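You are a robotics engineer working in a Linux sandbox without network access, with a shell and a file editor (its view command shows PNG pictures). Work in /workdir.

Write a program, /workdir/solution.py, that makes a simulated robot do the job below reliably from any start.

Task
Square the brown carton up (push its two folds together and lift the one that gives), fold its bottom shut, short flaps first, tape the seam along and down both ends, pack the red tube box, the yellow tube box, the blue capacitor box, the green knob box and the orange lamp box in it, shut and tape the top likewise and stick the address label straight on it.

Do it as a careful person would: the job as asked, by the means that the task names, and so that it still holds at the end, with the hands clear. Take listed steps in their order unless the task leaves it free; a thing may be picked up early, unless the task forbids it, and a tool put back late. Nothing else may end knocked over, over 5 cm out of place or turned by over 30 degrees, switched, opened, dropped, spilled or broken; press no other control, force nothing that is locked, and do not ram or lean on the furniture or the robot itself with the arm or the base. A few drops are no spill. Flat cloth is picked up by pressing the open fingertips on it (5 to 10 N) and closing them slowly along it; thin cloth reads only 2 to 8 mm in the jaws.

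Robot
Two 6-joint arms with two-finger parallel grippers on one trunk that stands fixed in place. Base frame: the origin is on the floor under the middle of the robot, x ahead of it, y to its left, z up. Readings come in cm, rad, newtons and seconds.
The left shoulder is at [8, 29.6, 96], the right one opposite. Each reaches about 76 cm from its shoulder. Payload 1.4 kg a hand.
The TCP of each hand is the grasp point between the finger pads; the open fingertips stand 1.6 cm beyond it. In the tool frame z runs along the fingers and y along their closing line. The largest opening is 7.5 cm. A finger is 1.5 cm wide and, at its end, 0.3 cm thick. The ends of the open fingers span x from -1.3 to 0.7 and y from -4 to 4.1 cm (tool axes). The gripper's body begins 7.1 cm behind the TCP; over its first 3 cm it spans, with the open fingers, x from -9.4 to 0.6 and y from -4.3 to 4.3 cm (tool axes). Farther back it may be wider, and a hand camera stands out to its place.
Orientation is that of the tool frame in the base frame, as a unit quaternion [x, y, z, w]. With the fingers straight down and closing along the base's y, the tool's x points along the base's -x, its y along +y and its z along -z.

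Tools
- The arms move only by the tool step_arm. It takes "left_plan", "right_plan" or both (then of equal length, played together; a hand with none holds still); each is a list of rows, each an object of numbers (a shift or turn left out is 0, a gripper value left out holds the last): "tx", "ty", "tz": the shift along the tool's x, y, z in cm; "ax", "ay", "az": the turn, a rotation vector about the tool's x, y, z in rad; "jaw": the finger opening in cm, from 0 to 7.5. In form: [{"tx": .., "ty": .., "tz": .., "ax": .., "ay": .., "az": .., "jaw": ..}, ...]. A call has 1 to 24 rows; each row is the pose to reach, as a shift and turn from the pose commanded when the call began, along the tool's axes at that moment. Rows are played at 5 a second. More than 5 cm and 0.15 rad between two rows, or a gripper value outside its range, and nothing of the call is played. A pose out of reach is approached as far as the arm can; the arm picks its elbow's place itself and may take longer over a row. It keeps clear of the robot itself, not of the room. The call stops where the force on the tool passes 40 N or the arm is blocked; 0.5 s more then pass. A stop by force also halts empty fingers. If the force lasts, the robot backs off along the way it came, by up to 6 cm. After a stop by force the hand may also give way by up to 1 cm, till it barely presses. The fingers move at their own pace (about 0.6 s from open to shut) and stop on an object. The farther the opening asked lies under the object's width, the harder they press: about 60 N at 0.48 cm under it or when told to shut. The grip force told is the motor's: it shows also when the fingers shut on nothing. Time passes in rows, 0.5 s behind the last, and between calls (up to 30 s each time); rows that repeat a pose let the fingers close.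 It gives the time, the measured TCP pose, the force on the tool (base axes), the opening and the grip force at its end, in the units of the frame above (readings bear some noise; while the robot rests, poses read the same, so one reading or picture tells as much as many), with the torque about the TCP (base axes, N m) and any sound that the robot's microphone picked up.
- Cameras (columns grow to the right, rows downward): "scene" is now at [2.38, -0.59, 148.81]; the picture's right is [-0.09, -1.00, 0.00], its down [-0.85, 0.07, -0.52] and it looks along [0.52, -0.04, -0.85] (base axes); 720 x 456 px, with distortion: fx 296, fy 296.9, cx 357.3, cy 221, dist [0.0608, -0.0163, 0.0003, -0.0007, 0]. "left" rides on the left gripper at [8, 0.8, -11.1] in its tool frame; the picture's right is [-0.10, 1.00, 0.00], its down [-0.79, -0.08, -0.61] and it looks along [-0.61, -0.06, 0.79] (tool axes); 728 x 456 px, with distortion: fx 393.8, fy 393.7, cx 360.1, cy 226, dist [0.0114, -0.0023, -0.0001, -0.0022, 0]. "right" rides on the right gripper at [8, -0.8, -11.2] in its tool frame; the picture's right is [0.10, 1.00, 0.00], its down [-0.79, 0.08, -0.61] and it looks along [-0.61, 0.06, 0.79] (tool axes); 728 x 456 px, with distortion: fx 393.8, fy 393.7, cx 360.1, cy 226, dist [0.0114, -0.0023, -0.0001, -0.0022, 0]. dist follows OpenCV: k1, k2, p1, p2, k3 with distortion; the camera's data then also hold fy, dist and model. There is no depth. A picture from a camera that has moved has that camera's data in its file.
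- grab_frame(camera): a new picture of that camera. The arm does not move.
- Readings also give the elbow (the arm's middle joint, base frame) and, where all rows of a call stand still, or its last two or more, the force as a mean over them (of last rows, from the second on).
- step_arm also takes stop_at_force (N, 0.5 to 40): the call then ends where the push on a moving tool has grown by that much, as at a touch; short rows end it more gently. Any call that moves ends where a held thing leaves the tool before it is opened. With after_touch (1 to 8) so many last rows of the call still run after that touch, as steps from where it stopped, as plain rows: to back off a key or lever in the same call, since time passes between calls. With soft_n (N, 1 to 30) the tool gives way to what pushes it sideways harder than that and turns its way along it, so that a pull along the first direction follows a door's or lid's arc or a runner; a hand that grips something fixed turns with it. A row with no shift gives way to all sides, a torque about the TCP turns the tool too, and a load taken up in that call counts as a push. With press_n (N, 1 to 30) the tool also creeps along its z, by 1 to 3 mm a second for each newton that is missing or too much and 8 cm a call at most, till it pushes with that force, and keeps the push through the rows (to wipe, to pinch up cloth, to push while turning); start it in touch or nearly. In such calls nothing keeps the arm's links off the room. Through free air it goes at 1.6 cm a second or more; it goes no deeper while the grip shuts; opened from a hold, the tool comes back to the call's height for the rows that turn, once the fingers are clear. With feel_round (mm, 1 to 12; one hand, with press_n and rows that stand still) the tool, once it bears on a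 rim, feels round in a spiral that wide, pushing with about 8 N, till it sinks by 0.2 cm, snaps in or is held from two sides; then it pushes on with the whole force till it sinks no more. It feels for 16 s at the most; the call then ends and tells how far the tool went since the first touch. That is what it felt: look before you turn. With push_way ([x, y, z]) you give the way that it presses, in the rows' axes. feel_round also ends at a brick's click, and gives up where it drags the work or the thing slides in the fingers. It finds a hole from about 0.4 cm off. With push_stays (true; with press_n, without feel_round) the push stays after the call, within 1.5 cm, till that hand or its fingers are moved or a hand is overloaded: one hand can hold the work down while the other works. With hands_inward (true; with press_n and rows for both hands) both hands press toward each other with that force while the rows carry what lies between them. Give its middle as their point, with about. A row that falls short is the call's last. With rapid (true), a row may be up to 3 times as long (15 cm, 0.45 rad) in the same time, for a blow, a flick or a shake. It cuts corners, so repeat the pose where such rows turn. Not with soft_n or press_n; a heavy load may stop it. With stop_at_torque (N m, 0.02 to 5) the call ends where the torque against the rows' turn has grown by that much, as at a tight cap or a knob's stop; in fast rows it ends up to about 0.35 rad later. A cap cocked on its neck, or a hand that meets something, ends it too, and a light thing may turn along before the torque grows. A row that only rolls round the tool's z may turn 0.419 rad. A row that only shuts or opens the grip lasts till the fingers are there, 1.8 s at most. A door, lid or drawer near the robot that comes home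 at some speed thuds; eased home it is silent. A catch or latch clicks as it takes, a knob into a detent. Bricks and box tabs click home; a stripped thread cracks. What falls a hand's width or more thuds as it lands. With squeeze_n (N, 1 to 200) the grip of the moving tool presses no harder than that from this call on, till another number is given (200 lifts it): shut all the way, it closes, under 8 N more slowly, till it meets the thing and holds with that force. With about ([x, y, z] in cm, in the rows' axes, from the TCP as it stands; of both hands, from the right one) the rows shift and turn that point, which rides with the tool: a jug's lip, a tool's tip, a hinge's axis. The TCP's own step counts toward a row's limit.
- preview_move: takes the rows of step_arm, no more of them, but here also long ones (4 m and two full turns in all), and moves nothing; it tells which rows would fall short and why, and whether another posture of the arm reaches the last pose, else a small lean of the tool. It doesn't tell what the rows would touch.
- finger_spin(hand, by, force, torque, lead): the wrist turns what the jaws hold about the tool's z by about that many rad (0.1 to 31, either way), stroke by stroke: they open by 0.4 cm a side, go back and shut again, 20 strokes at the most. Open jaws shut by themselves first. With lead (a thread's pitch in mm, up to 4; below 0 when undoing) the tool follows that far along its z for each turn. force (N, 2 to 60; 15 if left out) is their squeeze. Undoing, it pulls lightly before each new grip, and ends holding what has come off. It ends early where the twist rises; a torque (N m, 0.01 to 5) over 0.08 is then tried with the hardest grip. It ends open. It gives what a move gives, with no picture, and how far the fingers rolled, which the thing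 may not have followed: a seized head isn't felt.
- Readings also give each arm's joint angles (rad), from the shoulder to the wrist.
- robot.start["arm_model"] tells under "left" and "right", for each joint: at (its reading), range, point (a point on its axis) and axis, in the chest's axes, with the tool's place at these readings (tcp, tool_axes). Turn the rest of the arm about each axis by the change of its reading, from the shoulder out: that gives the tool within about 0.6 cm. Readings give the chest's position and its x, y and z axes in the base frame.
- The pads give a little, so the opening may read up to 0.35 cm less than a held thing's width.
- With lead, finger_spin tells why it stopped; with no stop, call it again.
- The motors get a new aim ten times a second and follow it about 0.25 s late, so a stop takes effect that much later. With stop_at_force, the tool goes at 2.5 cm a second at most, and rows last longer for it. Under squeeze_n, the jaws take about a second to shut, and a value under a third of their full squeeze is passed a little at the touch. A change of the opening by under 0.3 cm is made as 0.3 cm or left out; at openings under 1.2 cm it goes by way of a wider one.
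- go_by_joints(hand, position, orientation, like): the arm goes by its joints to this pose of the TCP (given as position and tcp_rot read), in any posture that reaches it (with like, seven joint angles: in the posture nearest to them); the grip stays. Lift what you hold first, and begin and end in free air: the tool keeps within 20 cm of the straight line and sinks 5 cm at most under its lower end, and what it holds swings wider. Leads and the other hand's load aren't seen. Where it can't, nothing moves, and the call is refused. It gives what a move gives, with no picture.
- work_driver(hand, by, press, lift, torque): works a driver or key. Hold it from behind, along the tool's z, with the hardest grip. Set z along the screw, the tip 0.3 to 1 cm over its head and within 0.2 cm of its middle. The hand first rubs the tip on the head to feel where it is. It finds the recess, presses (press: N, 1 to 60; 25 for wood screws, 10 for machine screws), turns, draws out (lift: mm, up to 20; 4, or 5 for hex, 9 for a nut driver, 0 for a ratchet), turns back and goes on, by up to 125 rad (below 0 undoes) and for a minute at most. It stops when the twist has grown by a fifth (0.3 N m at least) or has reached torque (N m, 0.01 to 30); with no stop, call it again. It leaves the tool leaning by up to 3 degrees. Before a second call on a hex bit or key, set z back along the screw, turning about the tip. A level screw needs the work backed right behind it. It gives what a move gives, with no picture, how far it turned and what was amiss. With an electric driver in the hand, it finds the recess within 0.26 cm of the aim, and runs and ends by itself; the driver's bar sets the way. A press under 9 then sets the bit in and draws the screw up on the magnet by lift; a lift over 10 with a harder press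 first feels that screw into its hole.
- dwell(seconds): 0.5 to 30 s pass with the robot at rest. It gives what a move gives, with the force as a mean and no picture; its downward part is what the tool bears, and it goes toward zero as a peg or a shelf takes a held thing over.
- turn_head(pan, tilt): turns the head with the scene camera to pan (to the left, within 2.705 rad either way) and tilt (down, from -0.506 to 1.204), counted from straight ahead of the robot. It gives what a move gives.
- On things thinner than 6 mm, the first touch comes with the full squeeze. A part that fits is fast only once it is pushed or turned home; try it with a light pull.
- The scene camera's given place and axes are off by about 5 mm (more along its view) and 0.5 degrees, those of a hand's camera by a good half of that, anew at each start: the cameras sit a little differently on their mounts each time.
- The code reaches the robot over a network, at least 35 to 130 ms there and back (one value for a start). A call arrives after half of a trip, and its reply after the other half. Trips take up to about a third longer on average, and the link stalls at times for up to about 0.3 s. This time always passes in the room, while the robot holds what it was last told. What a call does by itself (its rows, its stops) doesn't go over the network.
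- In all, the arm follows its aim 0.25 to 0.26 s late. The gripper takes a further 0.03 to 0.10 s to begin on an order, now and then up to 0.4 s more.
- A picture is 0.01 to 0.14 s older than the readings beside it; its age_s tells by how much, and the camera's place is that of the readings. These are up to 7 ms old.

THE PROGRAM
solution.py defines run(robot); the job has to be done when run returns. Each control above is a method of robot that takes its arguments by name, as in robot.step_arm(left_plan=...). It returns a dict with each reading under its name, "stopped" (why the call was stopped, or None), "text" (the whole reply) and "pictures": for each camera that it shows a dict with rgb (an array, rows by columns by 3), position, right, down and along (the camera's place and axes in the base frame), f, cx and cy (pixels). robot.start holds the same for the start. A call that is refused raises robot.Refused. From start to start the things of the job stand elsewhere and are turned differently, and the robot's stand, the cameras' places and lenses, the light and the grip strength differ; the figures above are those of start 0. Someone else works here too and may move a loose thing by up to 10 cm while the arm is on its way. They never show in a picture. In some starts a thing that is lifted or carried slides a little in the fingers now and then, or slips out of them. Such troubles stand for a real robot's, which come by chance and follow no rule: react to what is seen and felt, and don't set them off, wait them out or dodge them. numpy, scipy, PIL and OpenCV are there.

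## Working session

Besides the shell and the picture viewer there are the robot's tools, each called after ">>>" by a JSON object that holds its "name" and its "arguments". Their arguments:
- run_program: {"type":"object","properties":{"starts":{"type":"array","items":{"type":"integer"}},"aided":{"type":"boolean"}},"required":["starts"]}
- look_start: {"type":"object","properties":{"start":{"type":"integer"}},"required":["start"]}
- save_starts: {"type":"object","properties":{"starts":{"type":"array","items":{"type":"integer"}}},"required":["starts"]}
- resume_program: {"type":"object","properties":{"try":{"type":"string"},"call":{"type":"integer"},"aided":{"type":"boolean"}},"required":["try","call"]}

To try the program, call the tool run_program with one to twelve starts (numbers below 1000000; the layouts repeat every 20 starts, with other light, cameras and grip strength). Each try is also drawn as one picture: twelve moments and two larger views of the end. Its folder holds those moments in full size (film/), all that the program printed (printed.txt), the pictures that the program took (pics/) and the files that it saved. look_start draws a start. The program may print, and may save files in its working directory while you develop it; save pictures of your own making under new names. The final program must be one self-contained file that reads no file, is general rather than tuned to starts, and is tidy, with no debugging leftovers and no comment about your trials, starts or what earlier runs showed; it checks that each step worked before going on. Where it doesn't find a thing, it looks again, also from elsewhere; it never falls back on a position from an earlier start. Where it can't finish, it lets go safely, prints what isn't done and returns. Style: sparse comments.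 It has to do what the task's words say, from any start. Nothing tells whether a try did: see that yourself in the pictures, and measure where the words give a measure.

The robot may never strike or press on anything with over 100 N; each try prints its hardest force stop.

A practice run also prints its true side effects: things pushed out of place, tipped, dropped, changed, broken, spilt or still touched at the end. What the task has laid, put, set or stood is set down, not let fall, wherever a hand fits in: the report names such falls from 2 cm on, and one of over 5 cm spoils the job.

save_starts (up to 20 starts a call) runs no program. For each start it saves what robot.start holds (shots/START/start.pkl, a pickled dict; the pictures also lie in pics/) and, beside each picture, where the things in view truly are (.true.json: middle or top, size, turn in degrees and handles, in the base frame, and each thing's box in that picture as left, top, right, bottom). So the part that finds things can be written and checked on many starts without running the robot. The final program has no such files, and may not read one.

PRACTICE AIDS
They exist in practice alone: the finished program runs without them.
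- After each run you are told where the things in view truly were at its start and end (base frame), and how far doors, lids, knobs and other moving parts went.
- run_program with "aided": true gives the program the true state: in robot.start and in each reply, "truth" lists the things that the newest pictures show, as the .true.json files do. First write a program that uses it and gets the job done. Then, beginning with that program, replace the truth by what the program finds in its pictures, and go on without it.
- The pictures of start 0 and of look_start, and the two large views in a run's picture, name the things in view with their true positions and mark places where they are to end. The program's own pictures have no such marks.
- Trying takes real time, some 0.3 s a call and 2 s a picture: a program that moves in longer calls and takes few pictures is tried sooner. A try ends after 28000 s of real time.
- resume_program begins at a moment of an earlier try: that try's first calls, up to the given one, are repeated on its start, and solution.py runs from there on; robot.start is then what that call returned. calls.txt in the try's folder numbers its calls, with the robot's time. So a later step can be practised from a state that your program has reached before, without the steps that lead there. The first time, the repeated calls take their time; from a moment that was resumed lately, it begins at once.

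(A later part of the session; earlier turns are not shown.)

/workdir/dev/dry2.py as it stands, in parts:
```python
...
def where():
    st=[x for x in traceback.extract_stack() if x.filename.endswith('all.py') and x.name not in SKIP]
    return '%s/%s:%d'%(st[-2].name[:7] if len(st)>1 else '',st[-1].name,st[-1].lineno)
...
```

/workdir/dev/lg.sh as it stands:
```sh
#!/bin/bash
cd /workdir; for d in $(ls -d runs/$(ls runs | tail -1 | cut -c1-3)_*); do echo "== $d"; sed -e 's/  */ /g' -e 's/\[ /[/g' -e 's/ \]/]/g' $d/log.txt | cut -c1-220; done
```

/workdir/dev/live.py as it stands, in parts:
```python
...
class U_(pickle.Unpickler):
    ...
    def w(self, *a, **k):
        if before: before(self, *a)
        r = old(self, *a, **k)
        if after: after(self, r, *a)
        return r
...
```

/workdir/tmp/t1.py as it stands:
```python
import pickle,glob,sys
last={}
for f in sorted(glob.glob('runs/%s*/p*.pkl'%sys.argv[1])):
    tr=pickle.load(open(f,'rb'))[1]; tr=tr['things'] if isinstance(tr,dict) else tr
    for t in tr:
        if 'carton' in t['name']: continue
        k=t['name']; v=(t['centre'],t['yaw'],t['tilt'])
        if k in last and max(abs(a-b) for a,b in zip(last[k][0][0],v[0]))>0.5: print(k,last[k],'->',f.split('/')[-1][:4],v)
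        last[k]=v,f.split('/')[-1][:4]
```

```bash
cd /workdir; dev/lg.sh | grep -v -e ' carton ' -e ' left \[' -e ' right \[' | cut -c1-150
```

```text
== runs/064_start0
#44 t=118 park_gun
#60 t=161 square_up
#60 t=161 put_aside yellow
#83 t=207 put_aside orange
#104 t=245 put_aside green
#123 t=279 put_aside red
#143 t=315 stroke 8
#158 t=358 put_aside blue
#158 t=358 draw_out blue
#159 t=360 stroke 6
#166 t=378 search blue
#169 t=388 draw_out blue
#170 t=390 stroke 6
#177 t=409 search blue
#180 blue scene [68.6 7. 25.7] 0.51 err [1.3 -0.8 -0.7 -59.3] tilt 90
#180 t=420 draw_out blue
#181 t=422 stroke 6
#188 t=440 search blue
#202 PRINT Trying again: the left hand cannot reach [72. 12. 80.]
#202 t=468 recover
#205 t=479 put_aside blue
#205 t=479 draw_out blue
#206 t=484 stroke 6
#206 PRINT Trying again: the left hand cannot reach [81. 16. 83.]
#206 t=484 recover
#206 t=484 put_aside blue
#206 t=484 draw_out blue
#207 t=485 stroke 6
#207 PRINT Trying again: the left hand cannot reach [81. 16. 83.]
#207 t=485 recover
#207 t=485 square_up
#208 t=485 stroke 8
#221 t=515 put_aside blue
#221 t=515 draw_out blue
#222 t=517 stroke 6
#222 PRINT Trying again: the left hand cannot reach [81. 16. 83.]
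#222 t=517 recover
#222 t=517 put_aside blue
#222 t=517 draw_out blue
#223 t=518 stroke 6
#223 PRINT Trying again: the left hand cannot reach [81. 16. 83.]
#223 t=518 recover
#223 t=518 put_aside blue
#223 t=518 draw_out blue
#224 t=519 stroke 6
#224 PRINT Trying again: the left hand cannot reach [81. 16. 83.]
#224 t=519 recover
#224 t=519 square_up
#225 t=519 put_aside blue
#225 t=519 draw_out blue
#226 t=521 stroke 6
#226 PRINT Trying again: the left hand cannot reach [81. 16. 83.]
#226 t=521 recover
#226 t=521 put_aside blue
#226 t=521 draw_out blue
#227 t=522 stroke 6
#227 PRINT Trying again: the left hand cannot reach [81. 16. 83.]
#227 t=522 recover
#227 t=522 put_aside blue
#227 t=522 draw_out blue
#228 t=523 stroke 6
#228 PRINT Stopped: the left hand cannot reach [81. 16. 83.]
script:1747 | square_up:1037 | lay_out:1019 | fetch_far_boxes:1331 | put_aside:1307 | draw_out:1232 | stroke:984 | joints:202
#229 pic scene 
END #229 t=523 real 404
== runs/064_start11
#45 t=125 park_gun
#64 t=172 square_up
#64 t=172 put_aside yellow
#86 t=215 put_aside orange
#107 t=256 put_aside blue
#127 t=296 put_aside red
#149 t=338 stroke 8
#164 t=378 put_aside green
#209 t=487 recover
#209 t=487 square_up
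#236 t=556 turn_bottom_up
#236 t=556 tumble inverted 4 90
#251 t=614 seal
#251 t=614 bend_short_flaps
#266 t=673 shut
#266 t=673 slide
#278 t=713 slide
#287 t=748 slide
#329 t=870 strip
#345 grip [-7.6 -2.8 -0.4] turn [0. -1.6 0.] 1.00 err [-0.8 -0.4 0.1] [-12.3 -2.5 -0.1] w 2.18
#351 STOP seal/strip/roll:1535 stopped in row 22 (right hand): the arm was blocked; the commanded pose is now the measured one | [-1.1 0.7 0.4] [1.4 -
#351 seal/strip/roll:1535 heard: snap
#351 PRINT Stopped: stopped in row 22 (right hand): the arm was blocked; the commanded pose is now the measured one
script:1747 | seal:1566 | strip:1552 | roll:1535
#352 pic scene bbf=89 fbf=89 ftf=1 lbf=90 ltf=0 lw=88
END #352 t=925 real 754
== runs/064_start3
#44 t=118 park_gun
#63 t=166 square_up
#63 t=166 put_aside green
#83 t=207 put_aside blue
#103 t=240 put_aside orange
#124 t=279 put_aside red
#147 t=325 stroke 8
#188 t=429 turn_bottom_up
#188 t=429 tumble inverted 4 90
#203 t=486 seal
#203 t=486 bend_short_flaps
#218 t=544 shut
#218 t=544 slide
#262 t=666 strip
#278 grip [-7.9 -2.8 -0.4] turn [0. 1.8 0.] 1.00 err [-0.6 -0.1 0.1] [-12.6 -2.8 0.3] w 2.18
#284 seal/strip/roll:1535 heard: snap
#293 grip [-8. -2.8 -0.4] turn [0. -1.9 0.] 1.00 err [-0.4 -0.2 0.2] [-12.7 -2.6 -0.1] w 2.18
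script:1747 | seal:1566 | strip:1558 | look:941
#305 pic scene bbf=47 btf=1 bw=92 fbf=53 lbf=89 ltf=1 lw=88 rbf=89 rw=88
END #305 t=768 real 673
```

```bash
cd /workdir; cat > dev/w.sh <<'EOF'
#!/bin/bash
# w.sh run_dir from to
sed -n "/^$2 /,/^$3 /p" /workdir/runs/$1/where.txt | sed -e 's/  */ /g' -e 's/\[ /[/g' -e 's/ \]/]/g' -e 's/-0\. /0 /g' -e 's/\. / /g' -e 's/\.\]/]/g' -e 's/ w0.00//g' -e 's/ [a-z_]*\/\([a-z_]*\/[a-z_]*:\)/ \1/' | if [ "$4" == L ]; then sed 's/ R .*//'; elif [ "$4" == R ]; then sed 's/ L .* R / R /'; else cat; fi
EOF
chmod +x dev/w.sh; dev/lg.sh | sed -n '/start11/,/start3/p' | grep -e carton -e gun | sed -n '3,30p' | cut -c1-170; dev/w.sh 064_start11 191 209; dev/w.sh 064_start11 346 351; echo; dev/w.sh 064_start3 279 290; grep heard runs/064_start3/calls.txt | head
```

```text
#149 carton flat 0 [43.7 4.2 2.4] moved [0. 0. 0.] 0.80 err [-0.4 0.3 1.4] z 74.2 tilt 0 rbf=-0
#163 carton flat 0 [40.7 -0.1 -0.8] moved [-0.3 -0.1 -0.8] 0.77 err [-0.5 0.3 1.2] z 74.2 tilt 0 bbf=0 bw=178 rbf=-0 rw=2
#164 carton flat 0 [40.7 -0.1 -0.8] moved [0. 0. 0.] 0.78 err [-0.5 0.3 1.2] z 74.2 tilt 0 bbf=0 bw=178 rbf=-0 rw=2
#209 carton flat 0 [40.7 -1.2 -0.5] moved [-0. -1.1 0.3] 0.77 bbf=0 btf=0 bw=178 rbf=-0 rtf=-0 rw=2
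#209 carton lying 0 [40.9 -4.2 -2.3] moved [0.2 -4.1 -1.5] 0.30 bbf=0 btf=0 bw=178 rbf=-0 rtf=-0 rw=2
#209 PRINT Trying again: the carton is still flat
#210 carton flat 0 [40.7 -1.1 -0.5] moved [-0. -1. 0.3] 0.77 bbf=0 btf=0 bw=178 rbf=-0 rtf=-0 rw=2
#235 carton flat 0 [42.1 1.5 0.8] moved [1.4 2.6 1.2] 0.33 bbf=0 btf=0 bw=100 lbf=0 lw=80 rbf=-0 rtf=-0 rw=80
#235 carton lying 0 [42.5 -1.7 -2.5] moved [1.8 -0.6 -2.] 0.62 bbf=0 btf=0 bw=100 lbf=0 lw=80 rbf=-0 rtf=-0 rw=80
#236 carton lying 0 [42.5 -1.8 -2.8] moved [1.8 -0.7 -2.3] 0.60 bbf=0 btf=0 bw=100 lbf=0 lw=80 rbf=-0 rtf=-0 rw=80
#251 carton inverted 4 [40.8 -0.2 -0.7] moved [-0.2 -0.2 -0.7] 0.81 err [0. 0.4 1.3] z 92.1 tilt 90 bbf=0 bw=89 fbf=0 lbf=0 lw=91 rbf=-0 rtf=-0 rw=91
#251 carton lying 0 [45.6 -0.3 -0.7] moved [3.1 1.5 2.1] 0.56 err [13.5 0.1 -0.7] z 87.6 tilt 90 bbf=0 bw=89 fbf=0 lbf=0 lw=91 rbf=-0 rtf=-0 rw=91
#251 carton inverted 4 [40.8 -0.2 -0.8] moved [-0.1 0. -0.] 0.81 err [-0. 0.4 1.2] z 92.1 tilt 90 bbf=0 bw=89 fbf=0 lbf=0 lw=91 rbf=-0 rtf=-0 rw=91
#266 carton inverted 2 [40.7 -0.3 -1.8] moved [-0.2 -0.1 -1.1] 0.74 err [0.1 0.3 0.2] z 92.1 tilt 90 bbf=0 bw=89 fbf=0 lbf=72 lw=91 rbf=72 rtf=-0 rw=91
#266 carton inverted 4 [40.7 -0.3 -0.5] moved [-0.2 -0.1 0.3] 0.59 err [0.1 0.3 1.5] z 92.1 tilt 90 bbf=0 bw=89 fbf=0 lbf=72 lw=91 rbf=72 rtf=-0 rw=91
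#266 carton inverted 2 [40.7 -0.3 -1.8] moved [0. 0. 0.] 0.74 err [0.1 0.3 0.2] z 92.1 tilt 90 bbf=0 bw=89 fbf=0 lbf=72 lw=91 rbf=72 rtf=-0 rw=91
#278 carton inverted 2 [42.2 -2. 19.9] moved [2.7 1. 0.9] 0.76 err [0. 0.5 0.9] z 92.1 tilt 90 bbf=0 bw=91 fbf=0 lbf=71 lw=89 rbf=72 rtf=-0 rw=89
#287 carton inverted 2 [42. -1.9 21.] moved [2.5 1.1 2.] 0.67 err [0.2 0.3 0.] z 92.1 tilt 90 bbf=0 bw=92 fbf=0 lbf=71 lw=88 rbf=72 rtf=-0 rw=88
#296 carton inverted 2 [42.2 -1.8 21.6] moved [2.7 1.2 2.6] 0.65 err [0. 0.3 0.6] z 92.1 tilt 90 bbf=0 bw=92 fbf=0 lbf=71 lw=88 rbf=72 rtf=-0 rw=88
#329 carton inverted 0 [42.1 -1.7 20.7] moved [-0.1 0. -0.9] 0.72 err [0. 0.5 -0.3] z 92.1 tilt 90 bbf=90 bw=92 fbf=90 ftf=2 lbf=90 ltf=0 lw=88 rbf=90
#335 gun right [57.3 -43.4 54.1] 0.52 err [0.2 -0.5 0. -0.9] tilt 0
191 436 square_up:1052 L [41 13.2 74.2] e[0.1 1.1 0.2] f[-8 8 8] R [40.3 -30.6 74.5] e[0 0 0.1] f[6 -2 -4]
192 438 square_up:1053 L [41 13.2 74.2] e[0.2 1.1 0.2] f[-6 8 9] R [40.3 -28.9 74.5] e[0 -0.1 0.1] f[6 -5 -4]
193 440 square_up:1054 L [40.9 13.2 74.2] e[0.1 1.1 0.2] f[-6 13 14] R [40.2 -27.4 75.1] e[-0.2 1.4 0.7] f[4 -6 -4]
194 441 square_up:1056 L [40.9 13.2 74.2] e[0.1 1.1 0.2] f[-6 14 14] R [39.5 -26.5 77.7] e[-0.8 2.3 1.3] f[-1 0 -4]
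195 443 square_up:1057 L [40.9 13 74.2] e[0 0.9 0.3] f[-3 15 13] R [38.8 -23.8 79.5] e[-1.5 5 3.1] f[0 -1 -3]
196 448 square_up:1062 L [41.1 10.9 74.1] e[0.2 -1.2 0.2] f[-4 1 6] R [39.9 -15.9 89.6] e[-0.6 -4 -1.2] f[1 -1 -4]
197 451 square_up:1062 L [41.1 10.9 74.1] e[0.2 -1.2 0.2] f[-6 0 6] R [39.9 -11.1 90.5] e[-0.6 0.8 -0.3] f[-7 -2 -1]
198 452 square_up:1063 L [41.2 11 74.1] e[0.3 -1.1 0.2] f[-7 0 6] R [40.3 -12.2 89] e[-0.2 -0.3 -1.8] f[-4 -1 0]
199 454 square_up:1064 L [41.2 11 74.1] e[0.3 -1.1 0.2] f[-5 -1 3] R [40.4 -12.3 88.9] e[-0.1 -0.4 -1.9] f[-3 0 1]
200 456 square_up:1066 L [41 15.6 77.9] e[0 -0.1 -0.1] f[-1 -2 -4] R [40.4 -12.3 88.9] e[-0.1 -0.4 -1.9] f[-2 -1 0]
201 458 square_up:1067 L [41.4 21.7 90.1] e[0.4 0 0.1] f[0 -1 -3] R [40.4 -12.3 88.8] e[-0.2 -0.4 -1.9] f[-2 0 1]
202 463 square_up/rest:844 L [36.3 30.2 120.3] e[-0.5 0 1] f[1 2 4] R [40.4 -12.3 88.8] e[-0.2 -0.4 -1.9] f[-2 -1 1]
203 468 square_up:1069 L [36.3 30.4 120.1] e[-0.5 0.1 0.8] f[0 3 4] R [40.1 2 82.2] e[-0.6 -1.4 -1.6] f[-5 -4 1]
204 473 square_up:1070 L [36.4 30.4 120.1] e[-0.5 0.1 0.8] f[0 2 4] R [40.3 2.1 82.2] e[-0.5 -1.3 -1.6] f[-6 -5 0]
205 478 square_up:1071 L [36.4 30.3 120.1] e[-0.5 0.1 0.8] f[0 2 4] R [40.3 -18.8 88.7] e[-0.1 2.6 1.9] f[0 2 3]
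206 480 square_up:1071 L [36.4 30.3 120] e[-0.5 0.1 0.7] f[0 2 3] R [40.3 -21.3 86.9] e[-0.1 0.1 0.1] f[0 1 3]
207 482 square_up:1072 L [36.4 30.3 120] e[-0.5 0.1 0.7] f[1 1 3] R [40.4 -26.2 90] e[0 0.1 0.2] f[-7 4 -2]
208 487 square_up/rest:844 L [36.4 30.3 119.9] e[-0.5 0.1 0.6] f[0 1 3] R [38.4 -29.8 115.7] e[-0.5 -0.2 0.5] f[1 -2 3]
209 487 square_up/shoot:699 L [36.4 30.3 119.9] e[-0.5 0.1 0.6] f[0 1 3] R [38.4 -29.8 115.7] e[-0.5 -0.2 0.5] f[1 -2 3]
346 910 seal/strip:1547 L [36.9 2.5 92.6] e[-0.2 0.1 -0.3] f[1 -2 14] R [49.9 -16.6 105.1] e[0.1 0 0.1] f[8 1 -0] w2.18
347 911 seal/strip:1548 L [36.9 2.5 92.6] e[-0.2 0.1 -0.3] f[2 -2 13] R [50 -16.8 105.1] e[0.1 -0.2 0.1] f[9 0 -2] w2.18
348 912 seal/strip:1548 L [36.9 2.5 92.6] e[-0.2 0.1 -0.3] f[0 -3 14] R [49.7 -16.6 104.9] e[-0.1 0.1 -0.1] f[7 1 -0] w2.18
349 916 strip/roll:1535 L [36.9 2.5 92.6] e[-0.1 0.1 -0.3] f[0 0 14] R [49.4 -15.3 109.3] e[0 0 0] f[4 -6 -10] w2.18
350 919 strip/roll:1535 L [36.9 2.5 92.6] e[-0.2 0.1 -0.3] f[0 -2 13] R [48.4 -12.8 112.1] e[0.4 -1.1 -0.2] f[-5 -6 -8] w2.18
351 925 strip/roll:1535 L [36.7 2.7 93.1] e[-0.3 0.3 0.3] f[-1 1 0] R [43.6 -7.8 105.9] e[0.5 -8.9 -5.9] f[1 0 -1] w2.18

279 704 seal/strip:1547 L [34.1 1.7 92.6] e[-0.1 0 -0.2] f[1 1 14] R [47.4 -17.5 105.4] e[-0.1 -0.1 0] f[7 1 -1] w2.18
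280 705 seal/strip:1548 L [34.1 1.7 92.6] e[-0.1 0 -0.2] f[2 0 14] R [47.7 -17.6 105.2] e[0.2 -0.2 -0.2] f[0 -2 -0] w2.18
281 706 seal/strip:1548 L [34.1 1.7 92.6] e[-0.1 0 -0.2] f[1 1 15] R [47.4 -17.1 105.8] e[0 0.3 0.4] f[7 1 -2] w2.18
282 711 strip/roll:1535 L [34 1.8 92.7] e[-0.3 0.1 -0.2] f[0 3 14] R [47 -15.9 110.3] e[0.1 0.1 0.6] f[3 -7 -10] w2.18
283 714 strip/roll:1535 L [34 1.8 92.7] e[-0.2 0.1 -0.2] f[1 1 13] R [45.9 -13.1 112.7] e[0.4 -0.6 0] f[-4 -5 -8] w2.18
284 719 strip/roll:1535 L [33.4 1.9 92.6] e[-0.9 0.3 -0.2] f[-3 7 15] R [41.2 -7.6 106.7] e[0.8 -7.9 -5.5] f[3 -18 -5] w2.21
285 720 strip/let_go:1453 L [34.2 1.9 93.5] e[-0.1 0.2 0.6] f[-3 6 4] R [40.5 -6 106.8] e[0 -6.4 -5.3] f[-1 -14 -4] w2.21
286 721 strip/let_go:1454 L [33.5 4.6 97.2] e[0.3 0.2 0.4] f[-1 1 -3] R [40.2 -3.7 106.9] e[-0.3 -4 -5.3] f[-1 -11 -5] w2.21
287 727 strip/rest:844 L [43 19.7 109.6] e[4.6 -10.2 -7.1] f[0 -2 -4] w0.03 R [38.8 0 106.1] e[-1.6 -0.3 -6] f[-2 -5 -6] w2.18
288 730 strip/rest:844 L [38 29.9 117.3] e[-0.4 0.1 0.7] f[0 -2 -6] w0.03 R [38.8 0 106.1] e[-1.6 -0.3 -6.1] f[-2 -5 -6] w2.18
289 734 strip/roll:1535 L [38 30.1 117.4] e[-0.4 0.2 0.8] f[0 -1 -4] w0.03 R [46.4 -14.1 122.6] e[0.2 0.2 -0] f[-5 -1 -12] w2.18
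290 740 strip/lay_gun:1489 L [38 30.1 117.4] e[-0.4 0.2 0.8] f[1 -2 -3] w0.03 R [61.7 -24.6 109.2] e[7.5 26.7 26.2] f[-9 1 -9] w2.18
```

```bash
cd /workdir; dev/lg.sh | sed -n '/start3/,$p' | grep -e carton -e gun | tail -9 | cut -c1-170; dev/lg.sh | sed -n '/start0/,/start11/p' | grep -e ' blue ' -e ' left ' | grep -v PRINT| cut -c1-120; dev/w.sh 064_start0 159 166 L; dev/w.sh 064_start0 170 177 L; python3 tmp/t1.py 064_start0 | grep blue; python3 tmp/t1.py 064_start11;  python3 tmp/t1.py 064_start3
```

```text
#218 carton inverted 2 [40.8 0.3 1.] moved [-0.3 0.2 0.9] 0.79 err [0.2 0.1 1.] z 92.1 tilt 90 bbf=0 fbf=0 lbf=71 ltf=1 lw=89 rbf=71 rtf=-0 rw=89
#218 carton inverted 4 [40.8 0.2 0.1] moved [-0.4 0.1 0.] 0.62 err [0.2 -0. 0.1] z 92.1 tilt 90 bbf=0 fbf=0 lbf=71 ltf=1 lw=89 rbf=71 rtf=-0 rw=89
#218 carton inverted 2 [40.8 0.3 1.] moved [0. 0. -0.] 0.79 err [0.2 0.1 1.] z 92.1 tilt 90 bbf=0 fbf=0 lbf=71 ltf=1 lw=89 rbf=71 rtf=-0 rw=89
#230 carton inverted 2 [39.5 -2.6 21.3] moved [-0. 0.4 2.3] 0.64 err [0.2 0.1 -0.7] z 92.1 tilt 90 bbf=0 bw=92 fbf=0 lbf=71 lw=88 rbf=71 rtf=-0 rw=88
#262 carton inverted 0 [39.5 -2.6 21.6] moved [0. -0.1 0.3] 0.66 err [0.3 0.1 -0.4] z 92.1 tilt 90 bbf=90 bw=92 fbf=90 ftf=4 lbf=90 ltf=1 lw=88 rbf=90
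#268 gun right [56.4 -43.6 53.5] 0.53 err [-0. -0.8 0. -1.5] tilt 0
#304 carton inverted 0 [37.5 -2.4 2.3] moved [-2. 0.2 -19.4] 0.20 err [3.6 -16.9 -14.7] z 87.1 tilt 88 bbf=47 btf=1 bw=92 fbf=53 lbf=89 ltf=1 lw=88 rbf=89 rw=88
#304 carton inverted 0 [37.6 12.7 0.9] moved [-1.9 15.3 -20.7] 0.26 err [3.7 -1.8 -16.1] z 87.1 tilt 88 bbf=47 btf=1 bw=92 fbf=53 lbf=89 ltf=1 lw=88 rbf=89 rw=88
#304 PRINT Stopped: the carton is not inverted as it should be
#68 yellow left [38.2 37.4 -90.1] 1.00 err [-0.1 0.3 0. -0.1] tilt 0
#109 green left [51.9 28.8 9.] 0.95 err [-0.3 0. 0. -0.] tilt 0
#127 red left [38.9 17.5 -83.2] 0.75 err [-0. -0.4 0. 0.8] tilt 0
#180 blue scene [68.6 7. 25.7] 0.51 err [1.3 -0.8 -0.7 -59.3] tilt 90
#196 blue left [68.8 11.1 23.4] 0.46 err [5.6 0.3 -0.7 -18.6] tilt 90
#198 blue left [71.9 14.9 28.2] 0.78 err [8.7 4.1 -0.7 -13.8] tilt 90
#200 blue left [69.3 13.4 25.8] 0.82 err [6.1 2.6 -0.7 -16.2] tilt 90
#202 blue left [82.1 15.2 19.2] 0.58 err [18.9 4.3 -0.7 -59.8] tilt 90
159 360 put_aside/draw_out:1230 L [38.4 29.4 119.7] e[0.9 -0.7 0.8] f[2 -1 5] w0.03
160 365 draw_out/stroke:984 L [60.2 19.3 104.7] e[-6.4 15.6 22.7] f[-10 3 -5] w0.03
161 370 draw_out/stroke:984 L [66.8 4.5 80.5] e[0.2 0.9 -1.5] f[-11 5 2] w0.03
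162 371 draw_out/stroke:985 L [67.4 4.1 77.3] e[0.8 0.4 0.3] f[-13 6 6] w0.03
163 373 draw_out/stroke:986 L [67.4 4.1 76.9] e[0.8 0.4 -0.1] f[-4 2 10]
164 376 draw_out/stroke:988 L [66 6.7 76.9] e[0.8 0.4 -0.1] f[10 -6 4]
165 377 draw_out/stroke:989 L [66.1 6.5 77.2] e[1 0.2 0.2] f[8 -2 -2]
166 378 draw_out/stroke:990 L [65.7 6.6 80.5] e[0.6 0.3 -1.5] f[-1 0 -3] w0.03
170 390 put_aside/draw_out:1230 L [38.2 29.4 119.5] e[0.6 -0.8 0.7] f[1 -1 3] w0.03
171 395 draw_out/stroke:984 L [58.2 20.9 107.6] e[-7.2 15.5 25.6] f[-10 3 -7] w0.03
172 401 draw_out/stroke:984 L [65 6.5 80.6] e[-0.3 1.1 -1.4] f[-8 4 1] w0.03
173 402 draw_out/stroke:985 L [65.8 6 77.1] e[0.4 0.6 0.1] f[-14 6 6] w0.03
174 404 draw_out/stroke:986 L [65.7 5.9 76.9] e[0.4 0.4 -0.1] f[-10 6 11]
175 407 draw_out/stroke:988 L [64.4 11.1 74.1] e[-1.5 2.7 -2.9] f[9 -7 4] w0.03
176 408 draw_out/stroke:989 L [65.4 9.7 74.7] e[-0.4 1.4 -2.3] f[4 -2 -1] w0.03
177 409 draw_out/stroke:990 L [66.8 9.1 80.8] e[0.9 0.7 -1.2] f[0 0 -3] w0.03
blue capacitor box (([66.4, 3.7, 75.5], -73.0, 0), 'p158') -> p169 ([65.2, 5.5, 75.5], -73.0, 0)
blue capacitor box (([65.2, 5.5, 75.5], -73.0, 0), 'p169') -> p180 ([67.3, 7.8, 76.2], -5.0, 90)
blue capacitor box (([67.3, 7.8, 76.2], -5.0, 90), 'p180') -> p191 ([63.2, 10.8, 76.2], 132.0, 90)
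yellow tube box (([37.7, 38.9, 76.0], -160.0, 0), 'p072') -> p079 ([37.6, 38.9, 83.6], -158.0, 1)
yellow tube box (([37.6, 38.9, 83.6], -158.0, 1), 'p079') -> p093 ([34.5, 45.5, 76.0], -180.0, 0)
red tape gun (([53.4, -38.3, 76.9], 10.0, 0), 'p049') -> p093 ([55.8, -46.7, 76.9], 55.0, 0)
orange lamp box (([44.5, -36.4, 75.5], 166.0, 0), 'p093') -> p100 ([44.1, -36.3, 82.7], 165.0, 0)
orange lamp box (([44.1, -36.3, 82.7], 165.0, 0), 'p100') -> p113 ([33.9, -46.7, 75.5], 90.0, 0)
blue capacitor box (([48.9, 35.4, 75.5], -172.0, 0), 'p113') -> p120 ([48.4, 35.3, 82.6], -172.0, 1)
blue capacitor box (([48.4, 35.3, 82.6], -172.0, 1), 'p120') -> p132 ([43.7, 47.4, 75.5], -179.0, 0)
red tube box (([44.9, 25.3, 76.0], -99.0, 0), 'p132') -> p139 ([44.8, 25.3, 83.2], -98.0, 1)
red tube box (([44.8, 25.3, 83.2], -98.0, 1), 'p139') -> p149 ([53.7, 47.5, 76.0], -90.0, 0)
green knob box (([60.5, 25.9, 75.6], -89.0, 0), 'p167') -> p174 ([57.7, 26.4, 82.2], -89.0, 2)
green knob box (([57.7, 26.4, 82.2], -89.0, 2), 'p174') -> p209 ([57.7, 38.4, 75.6], -92.0, 0)
red tape gun (([55.8, -46.7, 76.9], 55.0, 0), 'p335') -> p345 ([50.7, -23.9, 102.5], 2.0, 91)
red tape gun (([50.7, -23.9, 102.5], 2.0, 91), 'p345') -> p352 ([42.2, -12.2, 104.1], -97.0, 78)
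green knob box (([54.8, 40.3, 75.6], 112.0, 0), 'p069') -> p076 ([54.4, 40.3, 82.2], 112.0, 1)
green knob box (([54.4, 40.3, 82.2], 112.0, 1), 'p076') -> p088 ([34.4, 47.7, 75.6], 180.0, 0)
blue capacitor box (([40.0, 39.2, 75.5], -111.0, 0), 'p088') -> p095 ([40.3, 39.3, 82.8], -111.0, 0)
blue capacitor box (([40.3, 39.3, 82.8], -111.0, 0), 'p095') -> p110 ([43.5, 47.9, 75.5], 1.0, 0)
red tape gun (([53.4, -38.3, 76.9], 10.0, 0), 'p048') -> p110 ([55.1, -46.5, 76.9], 55.0, 0)
orange lamp box (([41.2, -28.0, 75.5], 177.0, 0), 'p110') -> p117 ([39.7, -29.7, 82.7], 177.0, 1)
orange lamp box (([39.7, -29.7, 82.7], 177.0, 1), 'p117') -> p130 ([35.9, -46.1, 75.5], 90.0, 0)
red tube box (([44.5, 25.8, 76.0], 160.0, 0), 'p130') -> p137 ([44.4, 25.8, 83.4], 159.0, 0)
red tube box (([44.4, 25.8, 83.4], 159.0, 0), 'p137') -> p147 ([52.2, 46.7, 76.0], -179.0, 0)
red tape gun (([55.1, -46.5, 76.9], 55.0, 0), 'p268') -> p278 ([48.0, -24.5, 102.3], 31.0, 90)
red tape gun (([48.0, -24.5, 102.3], 31.0, 90), 'p278') -> p293 ([55.3, -46.9, 85.0], 53.0, 3)
```

```bash
cd /workdir && wc -l src/*.py && ls dev tmp | head -150
```

```text
  125 src/a_geom.py
  288 src/b_arm.py
  374 src/c_sight.py
  840 src/d_job.py
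   14 src/e_run.py
 1641 total
dev:
cal.pkl
chk.py
col.py
crop.py
devlib.py
dry.py
dry2.py
e1.py
e10.py
e11.py
e12.py
e13.py
e14.py
e15.py
e16.py
e17.py
e18.py
e19.py
e2.py
e20.py
e21.py
e22.py
e23.py
e24.py
e25.py
e26.py
e27.py
e28.py
e29.py
e2v.py
e3.py
e30.py
e31.py
e32.py
e33.py
e34.py
e35.py
e36.py
e37.py
e38.py
e39.py
e4.py
e40.py
e41.py
e42.py
e43.py
e44.py
e45.py
e5.py
e6.py
e7.py
e8.py
e9.py
ed.py
env.py
explib.py
fit1.py
fit2.py
fit3.py
gunlib.py
kin.py
lg.sh
live.py
mk.sh
model.py
mont.py
scan.py
tr.py
vis.py
w.sh
x1.py

tmp:
a.png
all.py
b.png
c1.py
c2.py
c3.py
c4.py
cal_059_start8.pkl
cal_060_start10.pkl
cal_060_start15.pkl
cal_060_start19.pkl
cal_060_start7.pkl
d1.py
d1.txt
d2.txt
f10left.png
f10right.png
f30left.png
f30right.png
f50left.png
f50right.png
g1.py
g2.py
g3.py
g4.py
h1.py
k1.py
k2.py
k3.py
k4.py
lay0.pkl
lin.pkl
log.txt
m.png
m0.png
m1.png
m12.png
m18.png
m2.png
m6.png
match_059_start8.pkl
match_060_start10.pkl
match_060_start15.pkl
match_060_start19.pkl
match_060_start7.pkl
o.png
o1.py
o1.txt
o2.txt
occ.py
p1.py
r1.py
r2.py
s1.py
s10.py
s11.py
s12.py
s13.py
s2.py
s3.py
s4.py
s5.py
s6.py
s7.py
s8.py
s9.py
t1.py
t2.py
t3.py
t4.py
t5.py
t6.py
u1.py
u2.py
u3.py
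u4.py
```

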